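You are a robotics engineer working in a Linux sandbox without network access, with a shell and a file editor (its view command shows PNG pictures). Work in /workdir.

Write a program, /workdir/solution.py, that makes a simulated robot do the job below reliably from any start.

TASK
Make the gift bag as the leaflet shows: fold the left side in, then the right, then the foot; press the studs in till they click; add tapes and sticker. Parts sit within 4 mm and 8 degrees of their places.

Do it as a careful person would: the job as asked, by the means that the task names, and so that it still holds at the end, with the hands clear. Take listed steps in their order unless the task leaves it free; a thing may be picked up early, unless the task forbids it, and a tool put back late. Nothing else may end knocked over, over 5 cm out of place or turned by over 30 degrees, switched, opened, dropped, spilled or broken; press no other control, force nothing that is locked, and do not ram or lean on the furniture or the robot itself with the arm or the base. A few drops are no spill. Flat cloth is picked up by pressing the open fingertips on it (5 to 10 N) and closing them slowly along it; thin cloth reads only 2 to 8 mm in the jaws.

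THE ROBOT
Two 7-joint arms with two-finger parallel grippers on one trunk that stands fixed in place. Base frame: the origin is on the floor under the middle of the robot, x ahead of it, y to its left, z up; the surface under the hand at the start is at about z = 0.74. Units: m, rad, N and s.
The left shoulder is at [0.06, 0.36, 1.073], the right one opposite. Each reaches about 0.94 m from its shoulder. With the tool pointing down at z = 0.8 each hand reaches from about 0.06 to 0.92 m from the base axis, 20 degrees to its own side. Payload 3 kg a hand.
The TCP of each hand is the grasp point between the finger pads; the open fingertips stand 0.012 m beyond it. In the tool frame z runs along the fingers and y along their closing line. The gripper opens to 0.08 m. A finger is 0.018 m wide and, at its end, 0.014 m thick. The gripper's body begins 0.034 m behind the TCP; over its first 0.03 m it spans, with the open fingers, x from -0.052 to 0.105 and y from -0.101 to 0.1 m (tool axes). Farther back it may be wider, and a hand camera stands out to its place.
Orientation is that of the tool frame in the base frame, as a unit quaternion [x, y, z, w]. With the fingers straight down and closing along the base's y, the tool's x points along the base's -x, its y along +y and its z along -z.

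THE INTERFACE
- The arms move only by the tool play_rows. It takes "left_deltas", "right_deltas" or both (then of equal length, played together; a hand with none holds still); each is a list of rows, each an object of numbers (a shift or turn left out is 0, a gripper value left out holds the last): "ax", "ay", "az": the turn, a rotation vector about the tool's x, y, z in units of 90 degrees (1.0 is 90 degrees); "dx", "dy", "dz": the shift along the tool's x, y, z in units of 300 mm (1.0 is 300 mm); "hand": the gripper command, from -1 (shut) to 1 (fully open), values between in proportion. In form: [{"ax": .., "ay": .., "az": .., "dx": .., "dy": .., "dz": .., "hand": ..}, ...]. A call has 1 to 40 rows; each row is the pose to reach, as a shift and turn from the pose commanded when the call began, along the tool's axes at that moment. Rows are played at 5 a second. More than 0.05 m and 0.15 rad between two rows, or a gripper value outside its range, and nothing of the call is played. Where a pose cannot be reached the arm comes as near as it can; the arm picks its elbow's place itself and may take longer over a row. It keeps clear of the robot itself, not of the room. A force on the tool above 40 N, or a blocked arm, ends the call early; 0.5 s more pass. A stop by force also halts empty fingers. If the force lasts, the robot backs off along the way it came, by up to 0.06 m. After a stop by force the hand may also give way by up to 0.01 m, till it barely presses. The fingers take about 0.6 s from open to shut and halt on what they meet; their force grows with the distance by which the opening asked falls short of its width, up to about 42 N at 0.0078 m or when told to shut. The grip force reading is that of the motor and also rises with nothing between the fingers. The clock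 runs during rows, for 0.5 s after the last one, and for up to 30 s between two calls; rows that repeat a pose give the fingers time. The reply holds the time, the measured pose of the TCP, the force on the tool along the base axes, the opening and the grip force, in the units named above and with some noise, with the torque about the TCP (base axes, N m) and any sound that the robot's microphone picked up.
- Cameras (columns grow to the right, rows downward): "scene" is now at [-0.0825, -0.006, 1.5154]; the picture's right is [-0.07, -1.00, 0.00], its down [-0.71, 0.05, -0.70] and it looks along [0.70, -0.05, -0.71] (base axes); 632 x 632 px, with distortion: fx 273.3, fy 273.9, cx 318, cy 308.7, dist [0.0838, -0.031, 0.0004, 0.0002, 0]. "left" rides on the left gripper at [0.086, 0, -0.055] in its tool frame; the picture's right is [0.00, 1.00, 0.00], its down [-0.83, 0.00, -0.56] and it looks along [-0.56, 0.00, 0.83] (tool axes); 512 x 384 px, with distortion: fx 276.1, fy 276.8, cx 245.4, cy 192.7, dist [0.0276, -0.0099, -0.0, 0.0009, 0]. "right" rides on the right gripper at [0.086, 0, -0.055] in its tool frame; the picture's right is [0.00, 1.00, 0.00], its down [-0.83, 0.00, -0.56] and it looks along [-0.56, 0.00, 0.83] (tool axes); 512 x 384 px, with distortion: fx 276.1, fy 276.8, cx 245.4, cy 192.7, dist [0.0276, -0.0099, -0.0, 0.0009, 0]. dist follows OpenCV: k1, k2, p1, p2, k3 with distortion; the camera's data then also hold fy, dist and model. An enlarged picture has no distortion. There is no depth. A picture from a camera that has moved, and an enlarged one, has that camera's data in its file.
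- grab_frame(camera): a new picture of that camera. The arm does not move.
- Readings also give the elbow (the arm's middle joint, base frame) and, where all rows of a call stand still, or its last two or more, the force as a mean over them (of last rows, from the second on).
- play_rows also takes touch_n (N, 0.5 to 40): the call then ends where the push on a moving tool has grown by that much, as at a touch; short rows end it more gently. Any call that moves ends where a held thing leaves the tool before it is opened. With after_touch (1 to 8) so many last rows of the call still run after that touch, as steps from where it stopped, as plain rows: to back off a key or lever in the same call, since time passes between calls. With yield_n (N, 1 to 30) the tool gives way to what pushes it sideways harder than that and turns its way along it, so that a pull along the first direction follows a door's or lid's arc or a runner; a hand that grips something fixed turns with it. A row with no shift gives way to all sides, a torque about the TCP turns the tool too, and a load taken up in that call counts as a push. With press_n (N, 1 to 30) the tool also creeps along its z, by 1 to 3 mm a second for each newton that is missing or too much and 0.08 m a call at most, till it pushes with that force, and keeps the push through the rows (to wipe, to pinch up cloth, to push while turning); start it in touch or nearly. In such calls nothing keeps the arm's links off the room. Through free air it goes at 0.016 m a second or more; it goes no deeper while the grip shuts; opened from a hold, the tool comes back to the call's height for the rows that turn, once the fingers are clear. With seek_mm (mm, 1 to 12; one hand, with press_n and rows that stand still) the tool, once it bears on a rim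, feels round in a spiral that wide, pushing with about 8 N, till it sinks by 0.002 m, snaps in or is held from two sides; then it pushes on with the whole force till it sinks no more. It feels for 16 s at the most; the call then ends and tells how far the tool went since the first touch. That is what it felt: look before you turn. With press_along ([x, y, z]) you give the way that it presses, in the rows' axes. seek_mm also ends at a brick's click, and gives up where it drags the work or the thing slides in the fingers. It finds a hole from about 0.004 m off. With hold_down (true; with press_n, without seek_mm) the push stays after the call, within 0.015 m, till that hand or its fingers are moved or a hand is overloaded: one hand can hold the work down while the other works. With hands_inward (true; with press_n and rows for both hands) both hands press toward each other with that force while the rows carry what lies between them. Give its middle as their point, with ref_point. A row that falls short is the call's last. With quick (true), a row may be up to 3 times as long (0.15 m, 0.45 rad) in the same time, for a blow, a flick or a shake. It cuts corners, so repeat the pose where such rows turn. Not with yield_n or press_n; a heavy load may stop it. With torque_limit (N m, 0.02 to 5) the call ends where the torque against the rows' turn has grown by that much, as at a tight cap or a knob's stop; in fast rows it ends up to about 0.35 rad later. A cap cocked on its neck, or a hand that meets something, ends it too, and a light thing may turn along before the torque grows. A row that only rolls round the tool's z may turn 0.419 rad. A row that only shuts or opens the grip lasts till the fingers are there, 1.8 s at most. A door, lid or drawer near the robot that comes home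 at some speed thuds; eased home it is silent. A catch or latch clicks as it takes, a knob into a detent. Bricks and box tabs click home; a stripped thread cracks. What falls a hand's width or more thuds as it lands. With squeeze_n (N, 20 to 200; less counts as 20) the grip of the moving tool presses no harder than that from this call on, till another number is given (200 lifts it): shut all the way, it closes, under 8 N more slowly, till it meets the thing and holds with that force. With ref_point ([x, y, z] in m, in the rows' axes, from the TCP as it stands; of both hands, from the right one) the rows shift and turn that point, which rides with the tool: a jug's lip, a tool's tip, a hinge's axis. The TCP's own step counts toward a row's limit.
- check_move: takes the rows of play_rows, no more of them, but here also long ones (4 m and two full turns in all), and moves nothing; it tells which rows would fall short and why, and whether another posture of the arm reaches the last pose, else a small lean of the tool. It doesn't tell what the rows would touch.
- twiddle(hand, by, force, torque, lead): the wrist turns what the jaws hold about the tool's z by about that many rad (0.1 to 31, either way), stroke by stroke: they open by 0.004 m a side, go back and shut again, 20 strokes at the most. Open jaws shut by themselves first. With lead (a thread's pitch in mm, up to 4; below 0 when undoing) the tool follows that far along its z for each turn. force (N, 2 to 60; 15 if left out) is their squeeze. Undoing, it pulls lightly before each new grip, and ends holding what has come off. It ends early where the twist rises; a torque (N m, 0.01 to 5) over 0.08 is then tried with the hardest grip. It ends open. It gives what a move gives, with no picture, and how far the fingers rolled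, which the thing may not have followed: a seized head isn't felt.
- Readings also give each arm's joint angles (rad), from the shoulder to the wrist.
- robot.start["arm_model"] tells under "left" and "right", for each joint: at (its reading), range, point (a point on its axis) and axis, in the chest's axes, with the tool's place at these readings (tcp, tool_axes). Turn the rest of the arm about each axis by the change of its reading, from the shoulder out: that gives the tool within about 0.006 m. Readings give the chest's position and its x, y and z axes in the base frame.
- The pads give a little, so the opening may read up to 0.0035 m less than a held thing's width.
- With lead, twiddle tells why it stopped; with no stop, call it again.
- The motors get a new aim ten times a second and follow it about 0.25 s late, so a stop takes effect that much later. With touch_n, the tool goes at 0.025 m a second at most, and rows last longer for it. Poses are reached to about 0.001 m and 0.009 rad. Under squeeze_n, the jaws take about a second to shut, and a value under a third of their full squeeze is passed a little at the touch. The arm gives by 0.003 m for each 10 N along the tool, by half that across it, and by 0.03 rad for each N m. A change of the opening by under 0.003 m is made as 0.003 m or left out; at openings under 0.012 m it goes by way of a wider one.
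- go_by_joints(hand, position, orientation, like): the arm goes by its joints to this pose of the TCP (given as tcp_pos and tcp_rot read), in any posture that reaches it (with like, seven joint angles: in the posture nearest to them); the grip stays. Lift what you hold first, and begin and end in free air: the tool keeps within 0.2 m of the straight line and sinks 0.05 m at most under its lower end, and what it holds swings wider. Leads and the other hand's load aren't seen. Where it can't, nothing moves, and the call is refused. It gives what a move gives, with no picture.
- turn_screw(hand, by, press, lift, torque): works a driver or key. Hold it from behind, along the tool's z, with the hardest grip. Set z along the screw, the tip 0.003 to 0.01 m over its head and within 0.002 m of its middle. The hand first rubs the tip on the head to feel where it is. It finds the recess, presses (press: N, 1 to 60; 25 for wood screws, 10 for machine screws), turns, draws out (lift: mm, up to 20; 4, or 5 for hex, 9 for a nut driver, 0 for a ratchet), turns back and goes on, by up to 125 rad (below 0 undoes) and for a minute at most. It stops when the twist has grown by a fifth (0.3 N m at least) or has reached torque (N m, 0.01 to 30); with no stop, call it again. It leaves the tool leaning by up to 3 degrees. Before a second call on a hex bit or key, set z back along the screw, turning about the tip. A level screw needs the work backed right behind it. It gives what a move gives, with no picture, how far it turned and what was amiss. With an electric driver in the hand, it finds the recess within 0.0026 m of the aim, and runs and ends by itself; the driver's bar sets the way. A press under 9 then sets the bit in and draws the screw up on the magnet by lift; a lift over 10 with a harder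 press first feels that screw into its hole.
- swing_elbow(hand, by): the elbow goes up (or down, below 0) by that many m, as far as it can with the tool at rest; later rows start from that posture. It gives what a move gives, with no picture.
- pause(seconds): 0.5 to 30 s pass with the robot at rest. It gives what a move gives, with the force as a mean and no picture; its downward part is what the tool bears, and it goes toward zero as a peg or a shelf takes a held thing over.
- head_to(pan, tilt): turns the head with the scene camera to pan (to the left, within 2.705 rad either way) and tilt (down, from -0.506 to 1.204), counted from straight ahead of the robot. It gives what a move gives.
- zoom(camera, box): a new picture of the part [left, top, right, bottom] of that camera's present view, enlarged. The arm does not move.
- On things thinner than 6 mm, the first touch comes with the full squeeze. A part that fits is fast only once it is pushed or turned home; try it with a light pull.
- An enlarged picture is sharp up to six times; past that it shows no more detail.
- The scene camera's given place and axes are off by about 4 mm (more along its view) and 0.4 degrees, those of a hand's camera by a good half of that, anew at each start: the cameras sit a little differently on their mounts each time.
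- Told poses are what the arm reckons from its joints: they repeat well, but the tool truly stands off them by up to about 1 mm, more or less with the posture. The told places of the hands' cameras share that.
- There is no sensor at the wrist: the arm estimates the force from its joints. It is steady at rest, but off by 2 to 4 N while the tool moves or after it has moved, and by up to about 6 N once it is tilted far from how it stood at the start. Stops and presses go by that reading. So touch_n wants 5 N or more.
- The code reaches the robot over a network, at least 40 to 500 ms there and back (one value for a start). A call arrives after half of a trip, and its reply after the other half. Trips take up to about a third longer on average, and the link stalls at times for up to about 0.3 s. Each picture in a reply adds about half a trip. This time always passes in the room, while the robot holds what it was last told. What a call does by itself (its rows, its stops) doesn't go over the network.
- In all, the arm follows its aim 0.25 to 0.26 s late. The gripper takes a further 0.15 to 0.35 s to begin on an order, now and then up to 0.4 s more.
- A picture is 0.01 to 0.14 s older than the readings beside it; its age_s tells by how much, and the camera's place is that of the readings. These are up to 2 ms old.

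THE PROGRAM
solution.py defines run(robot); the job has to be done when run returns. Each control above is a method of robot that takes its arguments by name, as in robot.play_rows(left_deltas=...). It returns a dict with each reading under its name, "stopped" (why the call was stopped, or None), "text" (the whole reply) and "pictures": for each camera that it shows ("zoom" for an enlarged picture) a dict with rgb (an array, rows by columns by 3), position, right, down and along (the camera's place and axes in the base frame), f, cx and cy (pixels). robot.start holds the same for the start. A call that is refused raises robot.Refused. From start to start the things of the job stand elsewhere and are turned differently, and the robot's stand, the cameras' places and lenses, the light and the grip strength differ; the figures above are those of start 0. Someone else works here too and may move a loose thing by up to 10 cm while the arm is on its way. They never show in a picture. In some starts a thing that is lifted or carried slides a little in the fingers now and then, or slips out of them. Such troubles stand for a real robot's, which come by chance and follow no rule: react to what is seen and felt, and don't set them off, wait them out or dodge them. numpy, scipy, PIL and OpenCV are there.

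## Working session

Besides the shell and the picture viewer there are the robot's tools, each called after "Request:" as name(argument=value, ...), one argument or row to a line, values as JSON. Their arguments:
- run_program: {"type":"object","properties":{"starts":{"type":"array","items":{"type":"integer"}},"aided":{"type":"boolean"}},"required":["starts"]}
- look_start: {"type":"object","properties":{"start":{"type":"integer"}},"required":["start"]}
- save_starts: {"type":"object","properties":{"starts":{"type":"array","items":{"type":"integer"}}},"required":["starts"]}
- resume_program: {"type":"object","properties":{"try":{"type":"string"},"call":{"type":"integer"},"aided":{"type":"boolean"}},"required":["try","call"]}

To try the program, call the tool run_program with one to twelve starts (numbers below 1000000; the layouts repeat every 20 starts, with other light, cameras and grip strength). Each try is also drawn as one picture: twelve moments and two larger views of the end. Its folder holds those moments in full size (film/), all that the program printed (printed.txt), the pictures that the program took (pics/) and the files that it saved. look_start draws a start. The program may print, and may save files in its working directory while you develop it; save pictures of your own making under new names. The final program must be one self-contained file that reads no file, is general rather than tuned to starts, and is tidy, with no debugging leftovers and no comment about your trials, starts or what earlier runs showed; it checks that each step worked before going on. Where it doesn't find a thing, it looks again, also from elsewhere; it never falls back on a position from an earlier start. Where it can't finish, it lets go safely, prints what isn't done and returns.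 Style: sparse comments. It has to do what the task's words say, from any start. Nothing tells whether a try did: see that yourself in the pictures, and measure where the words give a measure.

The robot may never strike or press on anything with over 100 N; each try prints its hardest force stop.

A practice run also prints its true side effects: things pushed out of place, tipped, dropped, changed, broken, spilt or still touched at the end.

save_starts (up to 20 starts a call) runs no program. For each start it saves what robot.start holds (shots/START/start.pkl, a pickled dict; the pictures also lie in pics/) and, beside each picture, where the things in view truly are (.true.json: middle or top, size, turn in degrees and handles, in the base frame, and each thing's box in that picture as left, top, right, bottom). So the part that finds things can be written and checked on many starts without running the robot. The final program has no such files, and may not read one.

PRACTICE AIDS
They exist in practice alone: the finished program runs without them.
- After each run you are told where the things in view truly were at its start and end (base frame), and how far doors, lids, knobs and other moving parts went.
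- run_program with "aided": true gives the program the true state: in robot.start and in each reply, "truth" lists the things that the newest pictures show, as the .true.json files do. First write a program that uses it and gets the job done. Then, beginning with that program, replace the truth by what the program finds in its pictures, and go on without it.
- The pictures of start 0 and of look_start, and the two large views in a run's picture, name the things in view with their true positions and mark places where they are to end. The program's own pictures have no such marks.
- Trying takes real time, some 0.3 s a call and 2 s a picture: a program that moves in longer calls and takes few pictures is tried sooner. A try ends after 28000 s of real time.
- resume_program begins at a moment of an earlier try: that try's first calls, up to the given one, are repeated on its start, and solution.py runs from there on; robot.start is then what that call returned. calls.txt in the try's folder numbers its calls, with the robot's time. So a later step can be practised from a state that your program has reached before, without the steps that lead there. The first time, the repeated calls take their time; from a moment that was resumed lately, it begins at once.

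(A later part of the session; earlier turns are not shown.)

```bash
cd /workdir && cat src/50_table.py src/55_loose.py
```

```text
# ---------------------------------------------------------------- keeping track of the table

GAZES = ((0.0, 0.9), (0.0, 0.75), (0.25, 0.9), (-0.25, 0.9))


class Workplace:
    """Knows where things lie, looks at them, and moves the hands among them."""

    def __init__(self, robot):
        self.rig = Rig(robot)
        self.left, self.right = self.rig.arms
        self.table_z, self.table, self.overview = TABLE_Z, None, None
        self.sheet, self.fixtures, self.studs = None, {}, []
        self.unsure_flap = None
        self.filled, self.carrying, self.flaws = [], {}, []

    def fixed(self):
        """Points on the fixtures, on the strips' free ends and on the wall behind the table."""
        boxes = list(self.fixtures.values())
        if "tape holder" in self.fixtures:
            boxes.append(Box(self.fixtures["tape holder"].pose, (-0.052, -0.08, RACK_TOP), (0.0, 0.08, RACK_TOP)))
        back = self.table[:, 0].max() + 0.01
        wall = Box(Pose(Z * self.table_z, np.eye(3)), (back, -0.7, 0.0), (back, 0.7, 0.45))
        return np.vstack([box.points(0.012) for box in boxes] + [wall.points(0.04)])

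    def obstacles(self, but=None):
        studs = [Stud(place).points() for place in self.studs if but is None or apart(place, but) > 0.012]
        return np.vstack([self.fixed()] + studs)

    def bag_boxes(self, sheet):
        frame = Pose(sheet.centre, np.c_[sheet.u, sheet.v, Z])
        return sheet.boxes() + [Box(frame, (u - 0.007, v - 0.007, 0), (u + 0.007, v + 0.007, 0.015)) for u, v in self.filled]

    def everything(self):
        if self.sheet is None:
            return NO_POINTS
        return np.vstack([self.obstacles(), surface(self.bag_boxes(self.sheet))])

    def travel(self, arm, goal, width=None, low=0.07):
        """Takes one hand to a pose while the other rests."""
        other = self.left if arm is self.right else self.right
        self.park([other])
        self.rig.travel({arm: goal}, self.everything(), self.table_z + low, {arm: width})

    def park(self, arms):
        goals = {arm: arm.rest for arm in arms if np.linalg.norm(arm.aim.at - arm.rest.at) > 0.005}
        if goals:
            low = self.table_z + (0.1 if self.sheet else 0.36)
            self.rig.travel(goals, self.everything(), low, {})
        for arm in goals:
            arm.settle()

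    def picture(self, camera, around=None):
        """A view in which all that lies beyond the table is hidden."""
        view = self.rig.picture(camera, around)
        rows, columns = np.indices(view.hidden.shape)[:, ::4, ::4]
        ground = view.meet(view.rays(np.dstack([columns, rows]).astype(float)), self.table_z)
        beyond = (depth_in(self.table, ground) < 0).reshape(rows.shape).astype(np.uint8)
        view.hidden |= cv2.resize(beyond, view.hidden.shape[::-1], interpolation=cv2.INTER_NEAREST) > 0
        return view

    def survey(self):
        """Parks the hands and maps the table with the head's camera."""
        self.park(self.rig.arms)
        for gaze in GAZES:
            self.rig.turn_head(gaze)
            view = self.overview = self.rig.picture("scene", WORK_AREA)
            self.table = find_table(view, self.table_z)
            view.hidden = view.hidden | ~view.cover([self.table], 1)
            if self.locate_sheet(view):
                break
        else:
            raise Trouble("the sheet isn't to be seen")
        unseen = view.hidden
        view.hidden = unseen | view.cover(self.sheet.faces(), 2)
        for name in FIXTURES:
            box = find_fixture(view, name, self.table_z, self.fixtures.get(name))
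            if box:
                self.fixtures[name] = box
                view.hidden |= view.cover([box.points()], 1)
        view.hidden = unseen
        self.studs = []
        self.note_studs(view, 0.3)
        if len(self.studs) + len(self.filled) < len(STUD_PLACES):
            near_holder = list(product(self.sheet.centre[0] + np.array([-0.15, 0.15]), (-0.2, 0.48), [self.table_z]))
            self.note_studs(self.picture("scene", np.array(near_holder)), 0.15)

    def locate_sheet(self, view):
        if self.sheet is None:
            anywhere = [Sheet([*WORK_AREA.mean(0)[:2], self.table_z + 0.001, yaw, *OPEN_ANGLES]) for yaw in (-np.pi / 2, np.pi / 2)]
            searches = [(anywhere, 0.5, np.pi / 2)]
        else:
            flap = self.unsure_flap
            states = [self.sheet] if flap is None else [self.sheet.bent(flap, a) for a in (OPEN_ANGLES[flap], 1.8, 2.55, 3.05)]
            searches = [(states, 0.13, 0.56), (states, 0.45, 1.2)]
        for guesses, span, swing in searches:
            sheet, share = find_sheet(view, guesses, span, swing)
            if self.unsure_flap is not None:
                sheet, share = fit_sheet([view], read_angle([view], sheet, self.unsure_flap))
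            if share > 0.4:
                self.sheet = sheet
                return True
        return False

    def note_studs(self, view, least):
        """Adds the loose studs that a view shows."""
        printed = [box for name, box in self.fixtures.items() if name != "tape holder"]
        for place, _ in gold_patches(view, self.table_z + 0.009, least):
            known = self.studs + [self.sheet.at(u, v) for u, v in self.filled]
            if (depth_in(self.table, place) > 0 and all(apart(place, spot) > 0.015 for spot in known)
                    and not any(box.blocks(view.eye.at, place[None], -0.002 * (box.low[1] < 0))[0] for box in printed)):
                self.studs.append(place)

    def viewpoint(self, arm, target, distance, yaw, taken=()):
        """A free pose near that yaw from which the hand's camera has the target in its middle, or None."""
        cloud = self.everything()
        for change, pitch, factor in sorted(product((0, -0.25, 0.25, -0.5, 0.5), (0, -0.2, 0.2, -0.4), (1.0, 1.2)),
                                            key=lambda option: abs(option[0]) + abs(option[1]) + option[2]):
            pose = placing(CAMERA.world(Z * distance * factor), pointing(yaw + change, pitch), target)
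            if (arm.slack(pose) > 0.02 and arm.can_turn(pose) and clearance(hand_boxes(pose, WIDE), cloud) > 0.02
                    and all(abs(wrap(yaw + change - other)) > 0.6 for other in taken)):
                return pose
        return None

    def looks(self, arm, target, distance, yaws, around=None, width=None):
        """Views of a target, one from each side that the hand can get to."""
        taken = []
        for yaw in yaws:
            pose = self.viewpoint(arm, target, distance, yaw, taken)
            if pose is not None:
                self.travel(arm, pose, width)
                taken.append(arm.yaw(pose))
                yield self.picture(arm.side, around)

    def calibrate(self):
        """Finds how the three cameras sit and how high the table is, by looking at the sheet from all sides."""
        self.survey()
        sheet = self.sheet
        views = [self.picture("scene", np.vstack(sheet.faces()) + 0.2 * (np.vstack(sheet.faces()) - sheet.centre))]
        for arm in self.rig.arms:
            views += self.looks(arm, sheet.centre, 0.3, arm.sign * np.array([-1.2, 0.0, 1.2]), width=WIDE)
        mounts, sheet, shares = fit_mounts(views, sheet)
        if len(mounts) < 3 or min(shares) < 0.45:
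            raise Trouble("the views of the sheet don't agree")
        self.rig.mounts, self.sheet, self.table_z = mounts, sheet, sheet.centre[2] - 0.001

    def refit(self, views, reaches=(0.012, 0.005, 0.0025)):
        """Corrects the sheet's place from close views."""
        sheet, share = fit_sheet(views, self.sheet, reaches)
        if share < 0.45:
            raise Trouble("the sheet isn't where it was")
        self.sheet = sheet

    def free_shift(self, cloud, sheets, hands, supports, clutter=NO_POINTS):
        """The shortest shift of the sheet that leaves room for a step. Gives it, its cost, and the room as things are.

        The step takes the sheet through `sheets` and the arms through `hands` (arm, pose, width); `supports` must stay on the table.
        """
        crowd = np.vstack([cloud, clutter])
        own, swept = self.bag_boxes(self.sheet), [box for sheet in sheets for box in self.bag_boxes(sheet)]
        tools = [box for _, pose, width in hands for box in hand_boxes(pose, width)]

        def room(shift, floor):
            margin = min([depth_in(self.table, supports + shift).min() - 0.01] + [arm.slack(pose + shift) for arm, pose, _ in hands])
            for boxes, points in ((swept, crowd - shift), (tools, cloud - shift)):
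                for box in boxes:
                    if margin < floor:
                        return margin
                    margin = min(margin, box.gap(points))
            return margin

        best, least = np.zeros(3), np.inf
        snug = min(clearance(own, cloud), 0.004) - 0.001
        for shift in sorted((X * x + Y * y for x, y in product(np.arange(-20, 21) / 100, np.arange(-30, 31) / 100)), key=np.linalg.norm):
            length = np.linalg.norm(shift)
            if length > least:
                break
            cost = length + 12 * max(0.022 - room(shift, 0.022 - (least - length) / 12), 0.0)
            if cost < least and all(clearance(own, cloud - shift * part) >= snug for part in (0.15, 0.3, 0.5, 0.75)):
                best, least = shift, cost
        return best, least, room(np.zeros(3), -1.0)

    def drag(self, shift):
        """Slides the sheet along the table under shut fingertips."""
        layers = 0.0013 * np.sum(self.sheet.angles > 2.0)
        touch = placing(Z * TIP, pointing(), self.sheet.at(0, -0.005, layers))
        arm = max((arm for arm in self.rig.arms if arm not in self.carrying),
                  key=lambda arm: min(arm.slack(touch), arm.slack(touch + shift)))
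        self.travel(arm, touch + Z * 0.09, 0.0)
        self.refit([self.picture(arm.side)])
        arm.press(touch, 15.0)
        arm.move(arm.aim + shift * 1.08, step=0.012)
        arm.move(arm.aim + Z * 0.012, arm.aim + Z * 0.05, step=0.012)
        self.sheet = self.sheet.moved(self.sheet.centre + shift, self.sheet.yaw)
        self.survey()


# ---------------------------------------------------------------- loose studs

STUD_WIDTH = 0.024


class Tidier(Workplace):
    held = None

    def examine(self, near):
        """Looks closely at a stud from two sides or more."""
        self.studs = [place for place in self.studs if apart(place, near) > 0.012] + [near]
        views, screens = [], self.sheet.boxes()[:3] + list(self.fixtures.values())
        around = near + 0.035 * np.vstack([X, Y, -X, -Y])
        for view in self.looks(self.left, near, 0.19, (0.0, -1.3, 1.3, -2.5), around, STUD_WIDTH):
            found = [place for place, _ in gold_patches(view, near[2], 0.4) if apart(place, near) < 0.025]
            if found:
                views.append(view)
                place = min(found, key=lambda place: apart(place, near))
                stud = fit_stud(views[-3:], place, screens) if len(views) > 1 else None
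                if stud:
                    self.studs[-1] = stud.centre
                    return stud
            elif depth_in(self.table, near) < 0 or clearance(screens, near[None]) > 0.04:
                break
        raise Trouble("the stud isn't to be seen there")

    def grasp_plan(self, stud):
        """The best pose in which to take a stud by its head, and the room that it leaves."""
        level = stud.tilt < rad(12) or stud.tilt > rad(165)
        yaws = [(yaw, 0.0005 * abs(yaw)) for yaw in np.arange(-15, 7) * np.pi / 12] if level else [
            (azimuth(-stud.axis), 0.0), (azimuth(stud.axis), 0.005)]
        cloud = np.vstack([self.obstacles(but=stud.centre), surface(self.sheet.boxes()[:3], 0.006)])
        cloud = cloud[cloud[:, 2] > stud.centre[2] - 0.003]
        height = stud.extent(-Z)
        options = []
        for (yaw, penalty), pitch in product(yaws, rad([0, -12, 12, -24, 24])):
            across = -0.003 if stud.tilt + pitch > rad(20) else 0.002 if pitch < -0.3 else 0.0
            below = height - 0.001 - (0.009 + np.sign(pitch) * across) * abs(np.sin(pitch))
            depth = max(0.008, TIP - below / np.cos(pitch))
            pose = placing((across, 0, depth), pointing(yaw, pitch), stud.centre)
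            if self.left.can_turn(pose):
                room = min(self.left.slack(pose), *(clearance(hand_boxes(pose + pose.axes[:, 2] * -lift, STUD_WIDTH), cloud)
                                                    for lift in (0.0, 0.02)))
                options.append((min(room, 0.008) - penalty - 0.012 * abs(pitch) - 1.5 * (depth - 0.008), room, pose))
        if not options:
            raise Trouble("the hand can't turn to the stud")
        _, room, pose = max(options, key=lambda option: option[0])
        return pose, room

    def pick(self, stud):
        arm = self.left
        pose, room = self.grasp_plan(stud)
        if room < 0.001 and self.free_from_sheet(stud, pose):
            stud = self.examine(stud.centre)
            pose, room = self.grasp_plan(stud)
        back = -pose.axes[:, 2]
        self.travel(arm, pose + back * 0.055, STUD_WIDTH, 0.06)
        view = self.picture("left")
        if not any(apart(place, stud.centre) < 0.005 for place, _ in gold_patches(view, stud.centre[2], 0.3)):
            raise Trouble("the stud has gone")
        arm.move(pose + back * 0.015, step=0.02)
        arm.move(pose, step=0.006)
        arm.grip(0.0)
        self.studs = [place for place in self.studs if apart(place, stud.centre) > 0.012]
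        self.held = Stud(pose.local(stud.centre) * (1, 0, 1), stud.axis @ pose.axes * (1, 0, 1))
        arm.move(pose + back * 0.015, pose + back * 0.04, step=0.015)
        if not self.holds_stud():
            raise Trouble("the fingers missed the stud")

    def holds_stud(self):
        if not 0.008 < self.left.width < 0.018:
            self.held = None
        return self.held is not None

    def free_from_sheet(self, stud, pose):
        """Drags the sheet off a stud that it crowds. Tells whether it did."""
        if depth_in(self.sheet.faces()[3], stud.centre) > -0.02 or stud.centre[2] > self.table_z + 0.013:
            return False
        column = np.vstack([stud.centre + 0.02 * heading(k) + Z * h for k in np.arange(12) * np.pi / 6 for h in np.arange(5) / 100])
        shift, _, room = self.free_shift(self.obstacles(), [self.sheet], [], self.sheet.points(3, 0.5 * Sheet.PANEL), column)
        if room > 0.005 or not shift.any():
            return False
        self.drag(shift)
        return True

    def righting_pitch(self):
        """The tool's pitch at which the held stud stands upright."""
        return wrap(np.arctan2(self.held.axis[0], -self.held.axis[2]), rad(30))

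    def set_aside(self):
        """Puts the held stud down on a free spot, as much nearer to upright as the wrist can bring it. Gives the spot."""
        arm, held = self.left, self.held
        pitch = self.righting_pitch()
        pitch = 0.0 if pitch < rad(-28) else pitch if pitch < rad(62) else min(pitch - rad(35), rad(68))
        axes = pointing(np.pi / 2 if pitch > rad(26) else 0.0, pitch)
        height = self.table_z + Stud(Z, axes @ held.axis).extent(-Z) + 0.0004
        cloud, holder = self.everything(), self.fixtures.get("stud holder")
        remote = max(self.sheet.centre[1] + 0.3, holder.pose.at[1] + 0.07 if holder else 0.0)

        def cost(spot):
            pose = placing(held.centre, axes, spot)
            room = min(np.hypot(*(cloud - spot)[:, :2].T).min() - 0.035, depth_in(self.table, spot) - 0.08, arm.slack(pose) - 0.03,
                       clearance(hand_boxes(pose, STUD_WIDTH), cloud))
            return apart(spot, arm.aim.at) + 30 * max(0.015 - room, 0.0) + 3 * max(remote - spot[1], 0.0) + (not arm.can_turn(pose))

        spot = min((np.array([x, y, height]) for x, y in product(np.arange(0.36, 0.8, 0.02), np.arange(0.1, 0.45, 0.02))), key=cost)
        pose = placing(held.centre, axes, spot)
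        self.travel(arm, pose + Z * 0.035, low=0.05)
        arm.move(pose + Z * 0.006, step=0.012)
        arm.move(pose, step=0.002)
        arm.grip(STUD_WIDTH)
        self.held = None
        arm.move(pose + Z * 0.015, pose + Z * 0.05, step=0.012)
        self.studs.append(spot)
        return spot

    def make_room(self, needs):
        """Clears studs away and drags the sheet till `needs()`, the last arguments of free_shift, are met."""
        for _ in range(10):
            crowding = [place for place in self.studs if max(depth_in(face, place) for face in self.sheet.faces()) > -0.02]
            crowding.sort(key=lambda place: apart(place, self.sheet.centre))
            if not crowding:
                shift, cost, room = self.free_shift(self.obstacles(), *needs())
                if room > 0.01:
                    return
                if self.studs and cost > self.free_shift(self.fixed(), *needs())[1] + 0.08:
                    crowding = sorted(self.studs, key=lambda place: -self.free_shift(
                        np.vstack([self.fixed(), Stud(place).points()]), *needs())[1])
                elif np.linalg.norm(shift) > 0.008:
                    self.drag(shift)
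                elif room > 0.002:
                    return
                else:
                    break
            if crowding:
                self.pick(self.examine(crowding[0]))
                self.set_aside()
                self.survey()
        raise Trouble("there is no room round the sheet")
```

```bash
cd /workdir && cat src/60_fold.py src/70_studs.py src/80_tapes.py
```

```text
# ---------------------------------------------------------------- folding

LEAN = rad(35)
# The fingertip's way round a fold line: degrees and distance.
SIDE_SWEEP = ((8, 0.105), (10, 0.082), (25, 0.078), (45, 0.075), (70, 0.065), (90, 0.055), (110, 0.045), (130, 0.035), (145, 0.03))
FOOT_SWEEP = ((13, 0.055), (20, 0.036), (40, 0.034), (70, 0.032), (90, 0.03), (110, 0.028), (130, 0.025), (145, 0.024))
# For each flap: where the other hand holds, where along the fold line the fingers go, their opening, and how far inside the line they crease.
FOLDS = (((0.06, 0.02, 0.0), (0.0, -0.03), 0.05, 0.006),
         ((-0.055, -0.03, 0.001), (0.0, 0.02), 0.05, 0.006),
         ((0.01, 0.02, 0.002), (-0.02, 0.0), 0.03, 0.004))
HOLD_WIDTH = 0.05
FOLDED = rad([160, 160, 154])


class Folder(Tidier):
    def turn_plan(self, corner, angle):
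        """Pushing a side flap's edge near a corner swings the sheet round a point on its far side."""
        sheet = self.sheet
        pivot = sheet.centre - 0.115 * unit(sheet.at(0.145 * corner[0], HALF_V * corner[1]) - sheet.centre)
        start = sheet.at(0.145 * corner[0], (HALF_V + 0.012) * corner[1], 0.008)
        angles = np.linspace(-0.05 * np.sign(angle), angle, 2 + int(abs(angle) / 0.12))
        fingers = [placing(Z * TIP, pointing(), pivot + turn(Z * a) @ (start - pivot)) for a in angles]
        sheets = [sheet.moved(pivot + turn(Z * a) @ (sheet.centre - pivot), sheet.yaw + a) for a in np.linspace(0, angle, 4)]
        arm = max(self.rig.arms, key=lambda arm: min(map(arm.slack, fingers)))
        supports = np.array([state.centre + 0.04 * heading(k * np.pi / 2) for state in sheets for k in range(4)])
        return sheets, [(arm, pose, 0.0) for pose in fingers], supports

    def square_up(self):
        """Turns the open sheet till its foot faces the robot."""
        for _ in range(14):
            error = wrap(-np.pi / 2 - self.sheet.yaw)
            if abs(error) < rad(8):
                return
            angle = np.clip(error, -0.62, 0.62)
            corner = min(((side, -side * np.sign(angle)) for side in (-1, 1)),
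                         key=lambda corner: self.free_shift(self.fixed(), *self.turn_plan(corner, angle))[1])
            self.make_room(lambda: self.turn_plan(corner, angle))
            sheets, hands, _ = self.turn_plan(corner, angle)
            arm, fingers = hands[0][0], [pose for _, pose, _ in hands]
            self.travel(arm, fingers[0] + Z * 0.1, 0.0)
            arm.move(fingers[0] + Z * 0.03)
            arm.move(*fingers, step=0.012)
            arm.move(fingers[-2], fingers[-2] + Z * 0.08, step=0.02)
            self.sheet = sheets[-1]
            self.survey()
        raise Trouble("the sheet won't turn")

    def fold_plan(self, flap):
        """The holding and the folding arm, the pose in which the one holds, and the other's poses up to the crease."""
        sheet = self.sheet
        spot, along, _, inset = FOLDS[flap]
        holder, folder = (self.left, self.right) if flap == RIGHT_FLAP else (self.right, self.left)
        low_edge, high_edge = (-0.009, 0, TIP), (0.009, 0, TIP)
        hold = placing(low_edge, pointing(azimuth(-holder.sign * sheet.u), LEAN), sheet.at(*spot))
        hinge, out = sheet.hinge(flap)
        hinge = hinge + sheet.u * along[0] + sheet.v * along[1] + Z * 0.001
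        axes = pointing(azimuth(out), LEAN)
        sweep = [placing(high_edge, axes, hinge + distance * (out * np.cos(rad(angle)) + Z * np.sin(rad(angle))))
                 for angle, distance in (FOOT_SWEEP if flap == FOOT_FLAP else SIDE_SWEEP)]
        sweep += [placing(low_edge, axes, hinge - out * reach + Z * height) for reach, height in ((0.01, 0.0055), (inset, 0.0))]
        return holder, folder, hold, sweep

    def fold_needs(self, flap):
        holder, folder, hold, sweep = self.fold_plan(flap)
        hands = [(holder, hold, HOLD_WIDTH)] + [(folder, pose, FOLDS[flap][2]) for pose in sweep[:2] + sweep[-1:]]
        return [self.sheet], hands, self.sheet.points(3, 0.9 * Sheet.PANEL)

    def fold(self, flap):
        """One hand holds the panel while the other sweeps the flap over and creases it."""
        self.make_room(lambda: self.fold_needs(flap))
        holder, folder, hold, sweep = self.fold_plan(flap)
        out = self.sheet.hinge(flap)[1]
        back = {holder: -holder.sign * self.sheet.u * 0.06 + Z * 0.11, folder: out * 0.01 + Z * 0.11}
        self.rig.travel({holder: hold + back[holder], folder: sweep[0] + back[folder]}, self.everything(), self.table_z + 0.13,
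                        {holder: HOLD_WIDTH, folder: FOLDS[flap][2]})
        self.refit([self.picture(arm.side) for arm in (holder, folder)])
        _, _, hold, sweep = self.fold_plan(flap)
        holder.move(hold + Z * 0.02)
        holder.press(hold, 14.0)
        held, share = fit_sheet([self.picture(folder.side)], self.sheet, (0.005, 0.0025))
        if share < 0.45 or apart(held.centre, self.sheet.centre) > 0.005:
            raise Trouble("the sheet has moved")
        self.unsure_flap = flap
        folder.move(sweep[0] + Z * 0.03)
        folder.move(*sweep[:-1], step=0.008)
        folder.press(sweep[-1], 25.0)
        self.rig.call("pause", seconds=1.0)
        self.sheet = self.sheet.bent(flap, rad(174))
        for arm, away in ((folder, out * 0.08), (holder, back[holder])):
            arm.move(arm.aim + Z * 0.02, step=0.01)
            arm.move(arm.aim + away * (1, 1, 0) + Z * 0.09)

    def is_folded(self, flap):
        """Looks at how a flap lies; at the foot, whose rise the head can't see, from the side."""
        self.survey()
        if flap == FOOT_FLAP and self.sheet.angles[flap] > 0.85:
            views = list(self.looks(self.left, self.sheet.at(0, -0.06), 0.26, (-0.9, 0.9), width=WIDE))
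            self.sheet = self.sheet.bent(flap, rad(166))
            self.refit(views)
            angle = foot_angle(views, self.sheet) if len(views) == 2 else None
            self.sheet = self.sheet.bent(flap, angle or rad(100))
        self.unsure_flap = None
        return self.sheet.angles[flap] > FOLDED[flap]


# ---------------------------------------------------------------- setting the studs

class StudSetter(Folder):
    def find_stud(self):
        """The place of a loose stud; where the head shows none, the hand's camera looks round."""
        if not self.studs:
            self.survey()
        for u, v in product((-0.25, 0.0, -0.42, 0.22), (0.0, 0.12)):
            if self.studs:
                break
            for view in self.looks(self.left, self.sheet.at(u, v), 0.32, (-1.3, 1.3), width=WIDE):
                self.note_studs(view, 0.2)
        if not self.studs:
            raise Trouble("no loose stud is to be seen")
        return min(self.studs, key=lambda place: apart(place, self.sheet.at(0, -0.09)))

    def fetch_stud(self):
        """Ends with a stud held straight, pin down."""
        place = self.find_stud()
        for _ in range(7):
            self.pick(self.examine(place))
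            if abs(self.righting_pitch()) < rad(7) and abs(self.left.aim.axes[2, 0]) < 0.05:
                return
            place = self.set_aside()
        raise Trouble("the stud won't stand upright")

    def stud_pose(self, place, head=(0, 0, 0.008)):
        """The pose in which a held stud's pin meets the socket."""
        return placing(head, pointing(self.sheet.yaw + np.pi / 2), self.sheet.at(*place, 0.0107))

    def stud_needs(self):
        hands = [(self.left, self.stud_pose(place), STUD_WIDTH) for place in STUD_PLACES]
        return [self.sheet], hands, self.sheet.points(3, 0.9 * Sheet.PANEL)

    def push_home(self, touch):
        """Pushes harder by steps till it clicks. Tells whether it did."""
        arm, clicks, depth = self.left, self.rig.clicks, 0.007
        arm.move(touch + Z * 0.014, step=0.012)
        arm.move(touch + Z * 0.003, step=0.003)
        idle = arm.load
        try:
            while self.rig.clicks == clicks and depth < 0.02 and arm.load - idle < 34:
                arm.move(touch + Z * -depth, step=0.002)
                depth += 0.002
        except Trouble:
            pass
        arm.move(touch + Z * -0.001, step=0.004)
        return self.rig.clicks > clicks

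    def set_stud(self, place):
        arm = self.left
        self.make_room(self.stud_needs)
        self.fetch_stud()
        self.travel(arm, self.stud_pose(place, self.held.centre) + Z * 0.05, low=0.06)
        view = self.picture("left")
        self.refit([view])
        if not self.holds_stud():
            raise Trouble("the stud slipped out")
        clicked = self.push_home(self.stud_pose(place, self.held.centre))
        arm.grip(STUD_WIDTH)
        self.held = None
        arm.move(arm.aim + Z * 0.015, arm.aim + Z * 0.06, step=0.015)
        if not clicked:
            stud = self.examine(self.sheet.at(*place, 0.01))
            if apart(stud.centre, self.sheet.at(*place)) > 0.003 or stud.tilt > rad(12):
                raise Trouble("the stud missed its socket")
            top = placing(Z * TIP, pointing(), stud.centre + Z * 0.005)
            self.travel(arm, top + Z * 0.03, 0.0)
            clicked = self.push_home(top)
            arm.move(top + Z * 0.05)
            if not clicked:
                raise Trouble("the stud doesn't click")
            self.studs.pop()
        self.filled.append(place)


# ---------------------------------------------------------------- the tapes and the sticker

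PINCH = (0, 0, 0.0135)
# While a strip is laid, its pinched joint goes round its far end: degrees of the strip and of the hand's roll.
LAY_SWEEP = ((64, 28), (50, 28), (37, 28), (27, 27), (18, 25), (10, 15), (3, 0))
BAG_TOP = 0.0033


class BagMaker(StudSetter):
    def label_on_rack(self, label):
        if "tape holder" not in self.fixtures:
            raise Trouble("the tape holder isn't to be seen")
        rack = self.fixtures["tape holder"].pose
        score, pose = find_label(self.overview, label, rack.world((-0.02, 0, RACK_TOP)), azimuth(rack.axes[:, 0]), 0.08, 0.001)
        if score < 0.15:
            raise Trouble(f"no {label[0]} is on the holder")
        return pose

    @staticmethod
    def pinch_steps(label, pose):
        """Poses and openings in which the lower finger lifts the free end round its joint, without sliding on the glue."""
        tab, axes = label[2] / 3, pointing(azimuth(pose.axes[:, 1]), roll=rad(38))
        pinch = placing(PINCH, axes, pose.world((-tab / 2, 0, 0)))
        steps = [(pinch + axes[:, 2] * tab * (1 - np.cos(a)), 2 * tab * np.sin(a)) for a in rad([52, 44, 36, 28, 20, 0])]
        return [(steps[0][0], 0.05)] + steps

    def lay_poses(self, label):
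        _, _, length, _, v = label
        radius = 2 * length / 3 - 0.0004
        return [placing(PINCH, pointing(self.sheet.yaw + np.pi / 2, roll=rad(roll)),
                        self.sheet.at(length / 2 - radius * np.cos(rad(angle)), v, BAG_TOP + radius * np.sin(rad(angle))))
                for angle, roll in LAY_SWEEP]

    def label_needs(self, label):
        sheet, poses = self.sheet, self.lay_poses(label)
        supports = np.array([sheet.at(u, v) for u in (-0.05, 0.07) for v in (min(label[4], 0.0) - 0.035, 0.09)])
        needs = [[sheet, sheet.moved(sheet.at(0.025, 0), sheet.yaw)], [(self.right, poses[k], 0.06) for k in (0, 4, 6)], supports]
        if self.right not in self.carrying:
            needs.append(surface(hand_boxes(*self.pinch_steps(label, self.label_on_rack(label))[0]), 0.02) + Z * 0.008)
        return needs

    def peel(self, label):
        """Pinches the free end of a strip and peels it off the holder."""
        self.survey()
        self.make_room(lambda: self.label_needs(label))
        arm, pose = self.right, self.label_on_rack(label)
        yaw = azimuth(pose.axes[:, 1])
        for view in self.looks(arm, pose.at, 0.2, (yaw, yaw - 1.2), width=0.05):
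            score, pose = find_label(view, label, pose.at, yaw - np.pi / 2, 0.02, 0.0004)
            if score > 0.5:
                break
        else:
            raise Trouble(f"the {label[0]} isn't where it was")
        steps = self.pinch_steps(label, pose)
        pinch = steps[-1][0]
        self.travel(arm, pinch + pinch.axes[:, 2] * -0.04, 0.05, 0.12)
        for goal, width in steps:
            arm.move(goal, step=0.01, width=width)
        self.carrying[arm] = label
        arm.move(*[pinch + pose.axes @ (ahead, 0, rise) for ahead, rise in ((0, 0.008), (0.005, 0.02), (0.01, 0.06))], step=0.005)

    def landing_miss(self, label):
        """How far from its place a strip's far end rests on the bag, which it slides on till it lies flat."""
        _, colour, length, width, v = label
        view = self.picture("right")
        self.refit([view], (0.006, 0.0025))
        end, slope = self.sheet.at(length / 2, v, BAG_TOP), rad(LAY_SWEEP[2][0])
        tip = np.array(list(product((0.0, 0.008), (-width / 2, width / 2)))) @ np.array([(-np.cos(slope), 0, np.sin(slope)), Y])
        score, seen, _ = view.match(getattr(view, colour), [tip], end, [self.sheet.yaw], 0.012, 0.0003)[0]
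        if score < 0.3:
            raise Trouble(f"the end of the {label[0]} isn't to be seen")
        return seen - end

    def lay(self, label):
        """Sets the hanging end down and lays the rest of the strip after it."""
        arm = self.right
        if arm not in self.carrying:
            return
        self.make_room(lambda: self.label_needs(label))
        self.travel(arm, self.lay_poses(label)[0] + Z * 0.07, low=0.13)
        self.refit([self.picture("right")])
        poses = self.lay_poses(label)
        arm.move(poses[0] + Z * 0.01)
        arm.move(*poses[:3], step=0.004)
        shift = np.zeros(3)
        for _ in range(3):
            miss = self.landing_miss(label)
            shift -= miss
            if np.linalg.norm(miss) < 0.0012:
                break
            arm.move(poses[2] + shift, step=0.003)
        arm.move(*[pose + shift for pose in poses[2:]], step=0.003)
        del self.carrying[arm]
        # The jaws part unloaded, or the upper finger would drag the strip; then it holds the strip as the other leaves the glue.
        arm.grip(0.016)
        arm.press(Pose(arm.aim.at - Z * 0.0025, arm.aim.axes @ turn(X * rad(-2))), 8.0)
        arm.move(arm.aim + Z * ((arm.pose.at - arm.aim.at)[2] - 0.0008))
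        arm.grip(0.06)
        arm.move(arm.aim + Z * 0.06, step=0.01)
        self.sheet = self.sheet.moved(self.sheet.at(0.02, 0), self.sheet.yaw)

    def label_error(self, label):
        """A strip's pose on the bag and how far it is from its place (m, rad), or None if it isn't there."""
        for view in self.looks(self.right, self.sheet.at(0, label[4] / 2), 0.26, (0.0, 1.2), width=WIDE):
            sheet, share = find_sheet(view, [self.sheet], 0.06, 0.24)
            place = sheet.at(0, label[4], 0.003)
            score, pose = find_label(view, label, place, sheet.yaw, 0.025, 0.0005)
            if share > 0.45 and score > 0.4:
                self.sheet = sheet
                return pose, apart(pose.at, place), abs(wrap(azimuth(pose.axes[:, 0]) - sheet.yaw))
        return None

    def smooth(self, label):
        """Checks where a strip lies and presses it down all along."""
        arm, found = self.right, self.label_error(label)
        if found is None:
            raise Trouble(f"the {label[0]} isn't on the bag")
        pose, offset, twist = found
        spots = [placing(Z * TIP, pointing(azimuth(pose.axes[:, 1])), pose.world((part * label[2] / 3, 0, 0))) for part in (1, 0, -1)]
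        self.travel(arm, spots[0] + Z * 0.03, 0.0)
        arm.move(*[spot + Z * height for spot in spots for height in (0.008, -0.004, -0.004, -0.004, 0.008)], step=0.004)
        arm.move(arm.aim + Z * 0.05)
        if offset > 0.004 or twist > rad(8):
            self.flaws.append(f"the {label[0]} lies {1000 * offset:.0f} mm and {deg(twist):.0f} degrees off")

    def finish_flap(self, flap):
        for _ in range(3):
            if self.is_folded(flap):
                return
            if flap == LEFT_FLAP and self.sheet.angles[flap] < 1.0:
                self.square_up()
            self.fold(flap)
        if not self.is_folded(flap):
            raise Trouble("the flap springs back")

    def recover(self):
        """Lets go safely and gets both hands clear."""
        for arm in self.rig.arms:
            if arm.aim.at[2] < self.table_z + 0.08:
                arm.move(arm.aim + Z * 0.02, arm.aim + Z * 0.05, step=0.01)
        if self.holds_stud():
            self.set_aside()
        self.survey()

    def attempt(self, name, step, *arguments):
        for _ in range(5):
            try:
                return step(*arguments) or True
            except Trouble as trouble:
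                print(f"{name}: {trouble}")
            try:
                self.recover()
            except Trouble as trouble:
                print(f"getting clear: {trouble}")
        return False

    def steps(self):
        yield "finding the sheet", self.calibrate
        for flap, name in enumerate(FLAP_NAMES):
            yield f"folding the {name}", self.finish_flap, flap
        for k, place in enumerate(STUD_PLACES):
            yield f"setting stud {k + 1}", self.set_stud, place
        for label, (verb, step) in product(LABELS, (("taking", self.peel), ("laying", self.lay), ("smoothing", self.smooth))):
            yield f"{verb} the {label[0]}", step, label

    def make(self):
        """Does the steps in their order. Gives what isn't done."""
        steps = list(self.steps())
        while steps and self.attempt(*steps[0]):
            steps.pop(0)
        self.attempt("parking", self.park, self.rig.arms)
        return self.flaws + [step[0] for step in steps]


def run(robot):
    undone = BagMaker(robot).make()
    print("Not done: " + "; ".join(undone) if undone else "The gift bag is made.")
```

```bash
cd /workdir && cat dev/hooks.py dev/laytest.py dev/verb.py dev/pre.py resume.py lg.sh ed.py py.sh; ls runs | tail -20
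```

```text
# ---- dev hooks
np.set_printoptions(precision=1,suppress=True,linewidth=200)
import time as _time
LOG=open('log.txt','w')
def log(*a): print(*a,file=LOG,flush=True)
_call=Rig.call
def call(self,name,**k):
    r=_call(self,name,**k); self.n=getattr(self,'n',0)+1
    if name in('grab_frame','zoom') and 'truth' in r:
        self.truth=r['truth']
    if 'clock' in r: self.clock=r['clock']
    odd=[l for l in r['text'].splitlines() if l.startswith('heard') or 'short' in l or 'someone' in l.lower()]
    if odd or r.get('stopped'): log('   !',self.n,odd,r.get('stopped'))
    return r
Rig.call=call
def T(job,name): return [t for t in getattr(job.rig,'truth',[]) if t['name']==name]
def sheet_err(job):
    t=T(job,'printed sheet'); s=job.sheet
    if not t or s is None: return ''
    an=[(T(job,'printed sheet %s flap'%n) or [{}])[0].get('now') for n in('left','right','foot')]
    return 'S(%.3f %.3f %.0f) err %s %.1f ang %s true %s'%(*s.centre[:2],deg(s.yaw),(s.centre-t[0]['centre']-Z*0.001)*1e3,deg(wrap(s.yaw-rad(t[0]['yaw']))),deg(s.angles).round(),[re.sub(r'[^0-9.]','',str(a))[:5] for a in an])
import re
def hook(cls,name,after=None,before=None):
    f=getattr(cls,name)
    def g(self,*a,**k):
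        rig=getattr(self,'rig',self)
        if before: log('%4d %5.0f >%s'%(getattr(rig,'n',0),getattr(rig,'clock',0),name),before(self,*a))
        r=f(self,*a,**k)
        if after: log('%4d %5.0f  %s'%(rig.n,getattr(rig,'clock',0),name),after(self,r,*a))
        return r
    setattr(cls,name,g)
def stud_err(job,r,*a):
    t=T(job,'gold press stud'); o='at %s tilt %.0f az %.0f misfit %.2f %s'%(r.centre*1e3,deg(r.tilt),deg(azimuth(r.axis)),r.misfit,r.crisp)
    if t:
        t=min(t,key=lambda t:apart(np.array(t['centre']),r.centre)); o+=' err %s true tilt %s'%((r.centre-0.002*r.axis-t['centre'])*1e3,t['tilt'])
    return o+' others %s'%sorted({(int(round(deg(s.tilt),-1)),round(float(m),1)) for m,s in r.fits},key=lambda x:x[1])[:3]
def lab_err(job,r,label):
    o='' if r is None else 'seen %s %.1f'%(job.sheet.local(r[0].at)[:2]*1e3,deg(r[2]))
    t=T(job,'printed sheet')
    if t:
        s=job.sheet.moved(np.array(t[0]['centre']),rad(t[0]['yaw']))
        o+=' true '+str([(s.local(np.array(q['centre']))*1e3,round(q['yaw']-t[0]['yaw'],1)) for q in T(job,'white tape strip')+T(job,'purple sticker') if apart(np.array(q['centre']),s.at(0,label[4]))<0.03])
    return o
hook(Workplace,'survey',lambda j,r:sheet_err(j)+' studs %s fix %d'%([(p[:2]*1e3).round().astype(int).tolist() for p in j.studs],len(j.fixtures)))
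hook(Workplace,'calibrate',lambda j,r:sheet_err(j)+' mounts %s'%{k:(v*1e3).round(2).tolist() for k,v in j.rig.mounts.items()})
hook(Workplace,'refit',lambda j,r,*a:sheet_err(j))
hook(Workplace,'free_shift',lambda j,r,*a:'%s cost %.3f room %.3f'%(r[0]*1e3,r[1],r[2]))
hook(Workplace,'drag',before=lambda j,s:s*1e3)
hook(Arm,'press',lambda a,r,t,f:'%s want %.0f load %.1f depth %.1f sunk %.1f'%(a.side,f,a.load,(t.at-a.aim.at)[2]*1e3,(t.at-a.pose.at)[2]*1e3))
hook(Folder,'fold',before=lambda j,f:f)
hook(Tidier,'examine',stud_err)
hook(Tidier,'grasp_plan',lambda j,r,s:'yaw %.0f pitch %.0f room %.3f'%(deg(j.left.yaw(r[0])),deg(np.arcsin(r[0].axes[2,0])),r[1]))
hook(Tidier,'pick',lambda j,r,s:'w %.4f'%j.left.width)
hook(Tidier,'set_aside',lambda j,r:'%s pitch %.0f'%(r*1e3,deg(np.arcsin(j.left.aim.axes[2,0]))))
hook(StudSetter,'push_home',lambda j,r,t:r)
hook(BagMaker,'peel',lambda j,r,l:'w %.4f'%j.right.width)
hook(BagMaker,'label_error',lab_err)
def dump(j,n):
    if j.sheet is not None:
        L=lambda a:np.asarray(a).tolist()
        st=dict(step=n,call=j.rig.n,mounts={k:L(v) for k,v in j.rig.mounts.items()},tints={k:L(v) for k,v in j.rig.tints.items()},sheet=L(j.sheet.state),table=L(j.table),table_z=float(j.table_z),
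            filled=j.filled,studs=[L(s) for s in j.studs],fixtures={k:(L(b.pose.at),L(b.pose.axes),L(b.low),L(b.high)) for k,b in j.fixtures.items()},carrying={a.side:l for a,l in j.carrying.items() if isinstance(l,tuple)},gaze=j.rig.gaze,aims=[(L(a.aim.at),L(a.aim.axes)) for a in j.rig.arms])
        print(repr(st),file=open('states.txt','a'))
    return n
hook(BagMaker,'attempt',before=lambda j,n,*a:dump(j,n))
hook(BagMaker,'recover',before=lambda j:'')
hook(BagMaker,'landing_miss',lambda j,r,l:'%s'%(j.sheet.local(j.sheet.centre+r)*1e3))
def tr(self,tag):
    v=self.rig.picture('right',self.right.pose.world(np.array([(0,-.05,0.0),(0,.05,0.06)])))
    t=T(self,'printed sheet'); o=''
    if t:
        s=self.sheet.moved(np.array(t[0]['centre']),rad(t[0]['yaw']))
        o=str(t[0]['centre'])+str([(s.local(np.array(q['centre']))*1e3,q['yaw'],q.get('tilt')) for q in T(self,'white tape strip')+T(self,'purple sticker') if apart(np.array(q['centre']),self.right.pose.at)<0.04])
    S=self.sheet; g=np.array([[S.at(u,0.08+w,0.003) for u in np.arange(0.055,-0.02,-0.0002)] for w in np.arange(-0.03,0.02,0.0002)])
    im=v.sample(v.rgb,v.project(g)).astype(np.uint8)[:,:,::-1].copy(); cv2.line(im,(125,0),(125,250),(255,0,255)); cv2.putText(im,str(tag),(2,20),0,.7,(0,255,255),2); tr.n=getattr(tr,'n',0)+1; cv2.imwrite('tr%02d.png'%tr.n,im)
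    log(tag,o,np.round(self.right.read('contact_force'),1),(self.right.pose.at*1e3).round(1))
def lay(self,label):
    arm=self.right
    self.travel(arm, self.lay_poses(label)[0] + Z * 0.07, low=0.13)
    self.refit([self.picture("right")])
    poses = self.lay_poses(label)
    arm.move(poses[0] + Z * 0.01); tr(self,'above')
    for k,p in enumerate(poses[:-1]): arm.move(p,step=0.004); tr(self,k)
    arm.move(poses[-1] + Z * -0.004, step=0.002); tr(self,'down')
    del self.carrying[arm]
    arm.grip(0.016); tr(self,'16')
    arm.grip(0.06); tr(self,'60')
    arm.move(arm.aim + Z * 0.06, step=0.01); tr(self,'up')
    raise SystemExit
BagMaker.lay=lay
def run(robot):
    try: restore(robot).make()
    except SystemExit: pass
_mv=Arm.move
def mv(self,*a,**k):
    try: return _mv(self,*a,**k)
    finally:
        if VERB[0]: log('      mv',self.rig.n,self.side,(self.pose.at*1e3).round(1),'w %.4f'%self.width,np.round(self.read('contact_force'),1))
Arm.move=mv
VERB=[0]
def verbose(cls,name):
    f=getattr(cls,name)
    def g(self,*a,**k):
        VERB[0]+=1
        try: return f(self,*a,**k)
        finally: VERB[0]-=1
    setattr(cls,name,g)

# ---- dev: make a resumed start look like a fresh one
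def fresh(robot):
    if len(robot.start.get('pictures',{}))<3:
        s=dict(robot.start)
        if 'left_tcp_pos' not in s: s=dict(robot.pause(seconds=0.5))
        s['pictures']={c:robot.grab_frame(camera=c)['pictures'][c] for c in('left','right','scene')}
        robot.start=s
    return robot
# resume.py TRY 'step name' [extra files]: builds a dev solution that goes on from that step; prints the call to resume at
import sys,glob,os
d=glob.glob('/workdir/runs/%s*'%sys.argv[1])[0]
st=[s for s in map(eval,open(d+'/states.txt')) if sys.argv[2] in s['step']][0]
open('/tmp/res.py','w').write(open('/workdir/dev/pre.py').read()+'''
ST=%r
def restore(robot):
    j=BagMaker(fresh(robot)); A=np.array
    j.rig.mounts={k:A(v) for k,v in ST['mounts'].items()}; j.rig.tints={k:A(v) for k,v in ST['tints'].items()}; j.rig.gaze=ST['gaze']; j.rig.n=ST['call']+3
    j.sheet=Sheet(ST['sheet']); j.table=A(ST['table']); j.table_z=ST['table_z']; j.filled=ST['filled']; j.studs=[A(s) for s in ST['studs']]
    j.fixtures={k:Box(Pose(a,b),A(c),A(d)) for k,(a,b,c,d) in ST['fixtures'].items()}; j.carrying={getattr(j,k):v for k,v in ST['carrying'].items()}
    for a,p in zip(j.rig.arms,ST['aims']): a.aim=Pose(*p)
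    S=list(j.steps()); S=S[[s[0] for s in S].index(ST['step']):]; j.steps=lambda:S
    return j
def run(robot): print(restore(robot).make())
'''%st)
os.system('/workdir/build.sh dev/hooks.py /tmp/res.py '+' '.join(sys.argv[3:])); print(os.path.basename(d),st['call'])
#!/bin/sh
# lg.sh TRY [pattern to drop]: compact log
grep -v -E "${2:-press |refit}" /workdir/runs/$1*/log.txt | sed -E "s/ true \['', '', ''\]//; s/ +/ /g; s/ fix 3//" | cut -c1-${3:-190}
def sub(f,a,b,n=1):
    f='/workdir/src/'+f if '/' not in f else f
    s=open(f).read(); assert a in s,(f,a); assert n==0 or s.count(a)==1,('many',a); open(f,'w').write(s.replace(a,b))
def cut(f,a,b,new):
    f='/workdir/src/'+f if '/' not in f else f
    s=open(f).read(); i=s.index(a); j=len(s) if b is None else s.index(b,i); open(f,'w').write(s[:i]+new+s[j:])
#!/bin/bash
cd /workdir; PYTHONPATH=$PYTHONPATH:/workdir python3 "$@"
033_start41
034_start41
035_start41
036_start41
037_start40
037_start42
037_start43
037_start45
037_start46
038_start43
039_start46
040_start46
041_start46
042_start46
043_start46
044_start46
045_start46
046_start46
047_start46
048_start46
```

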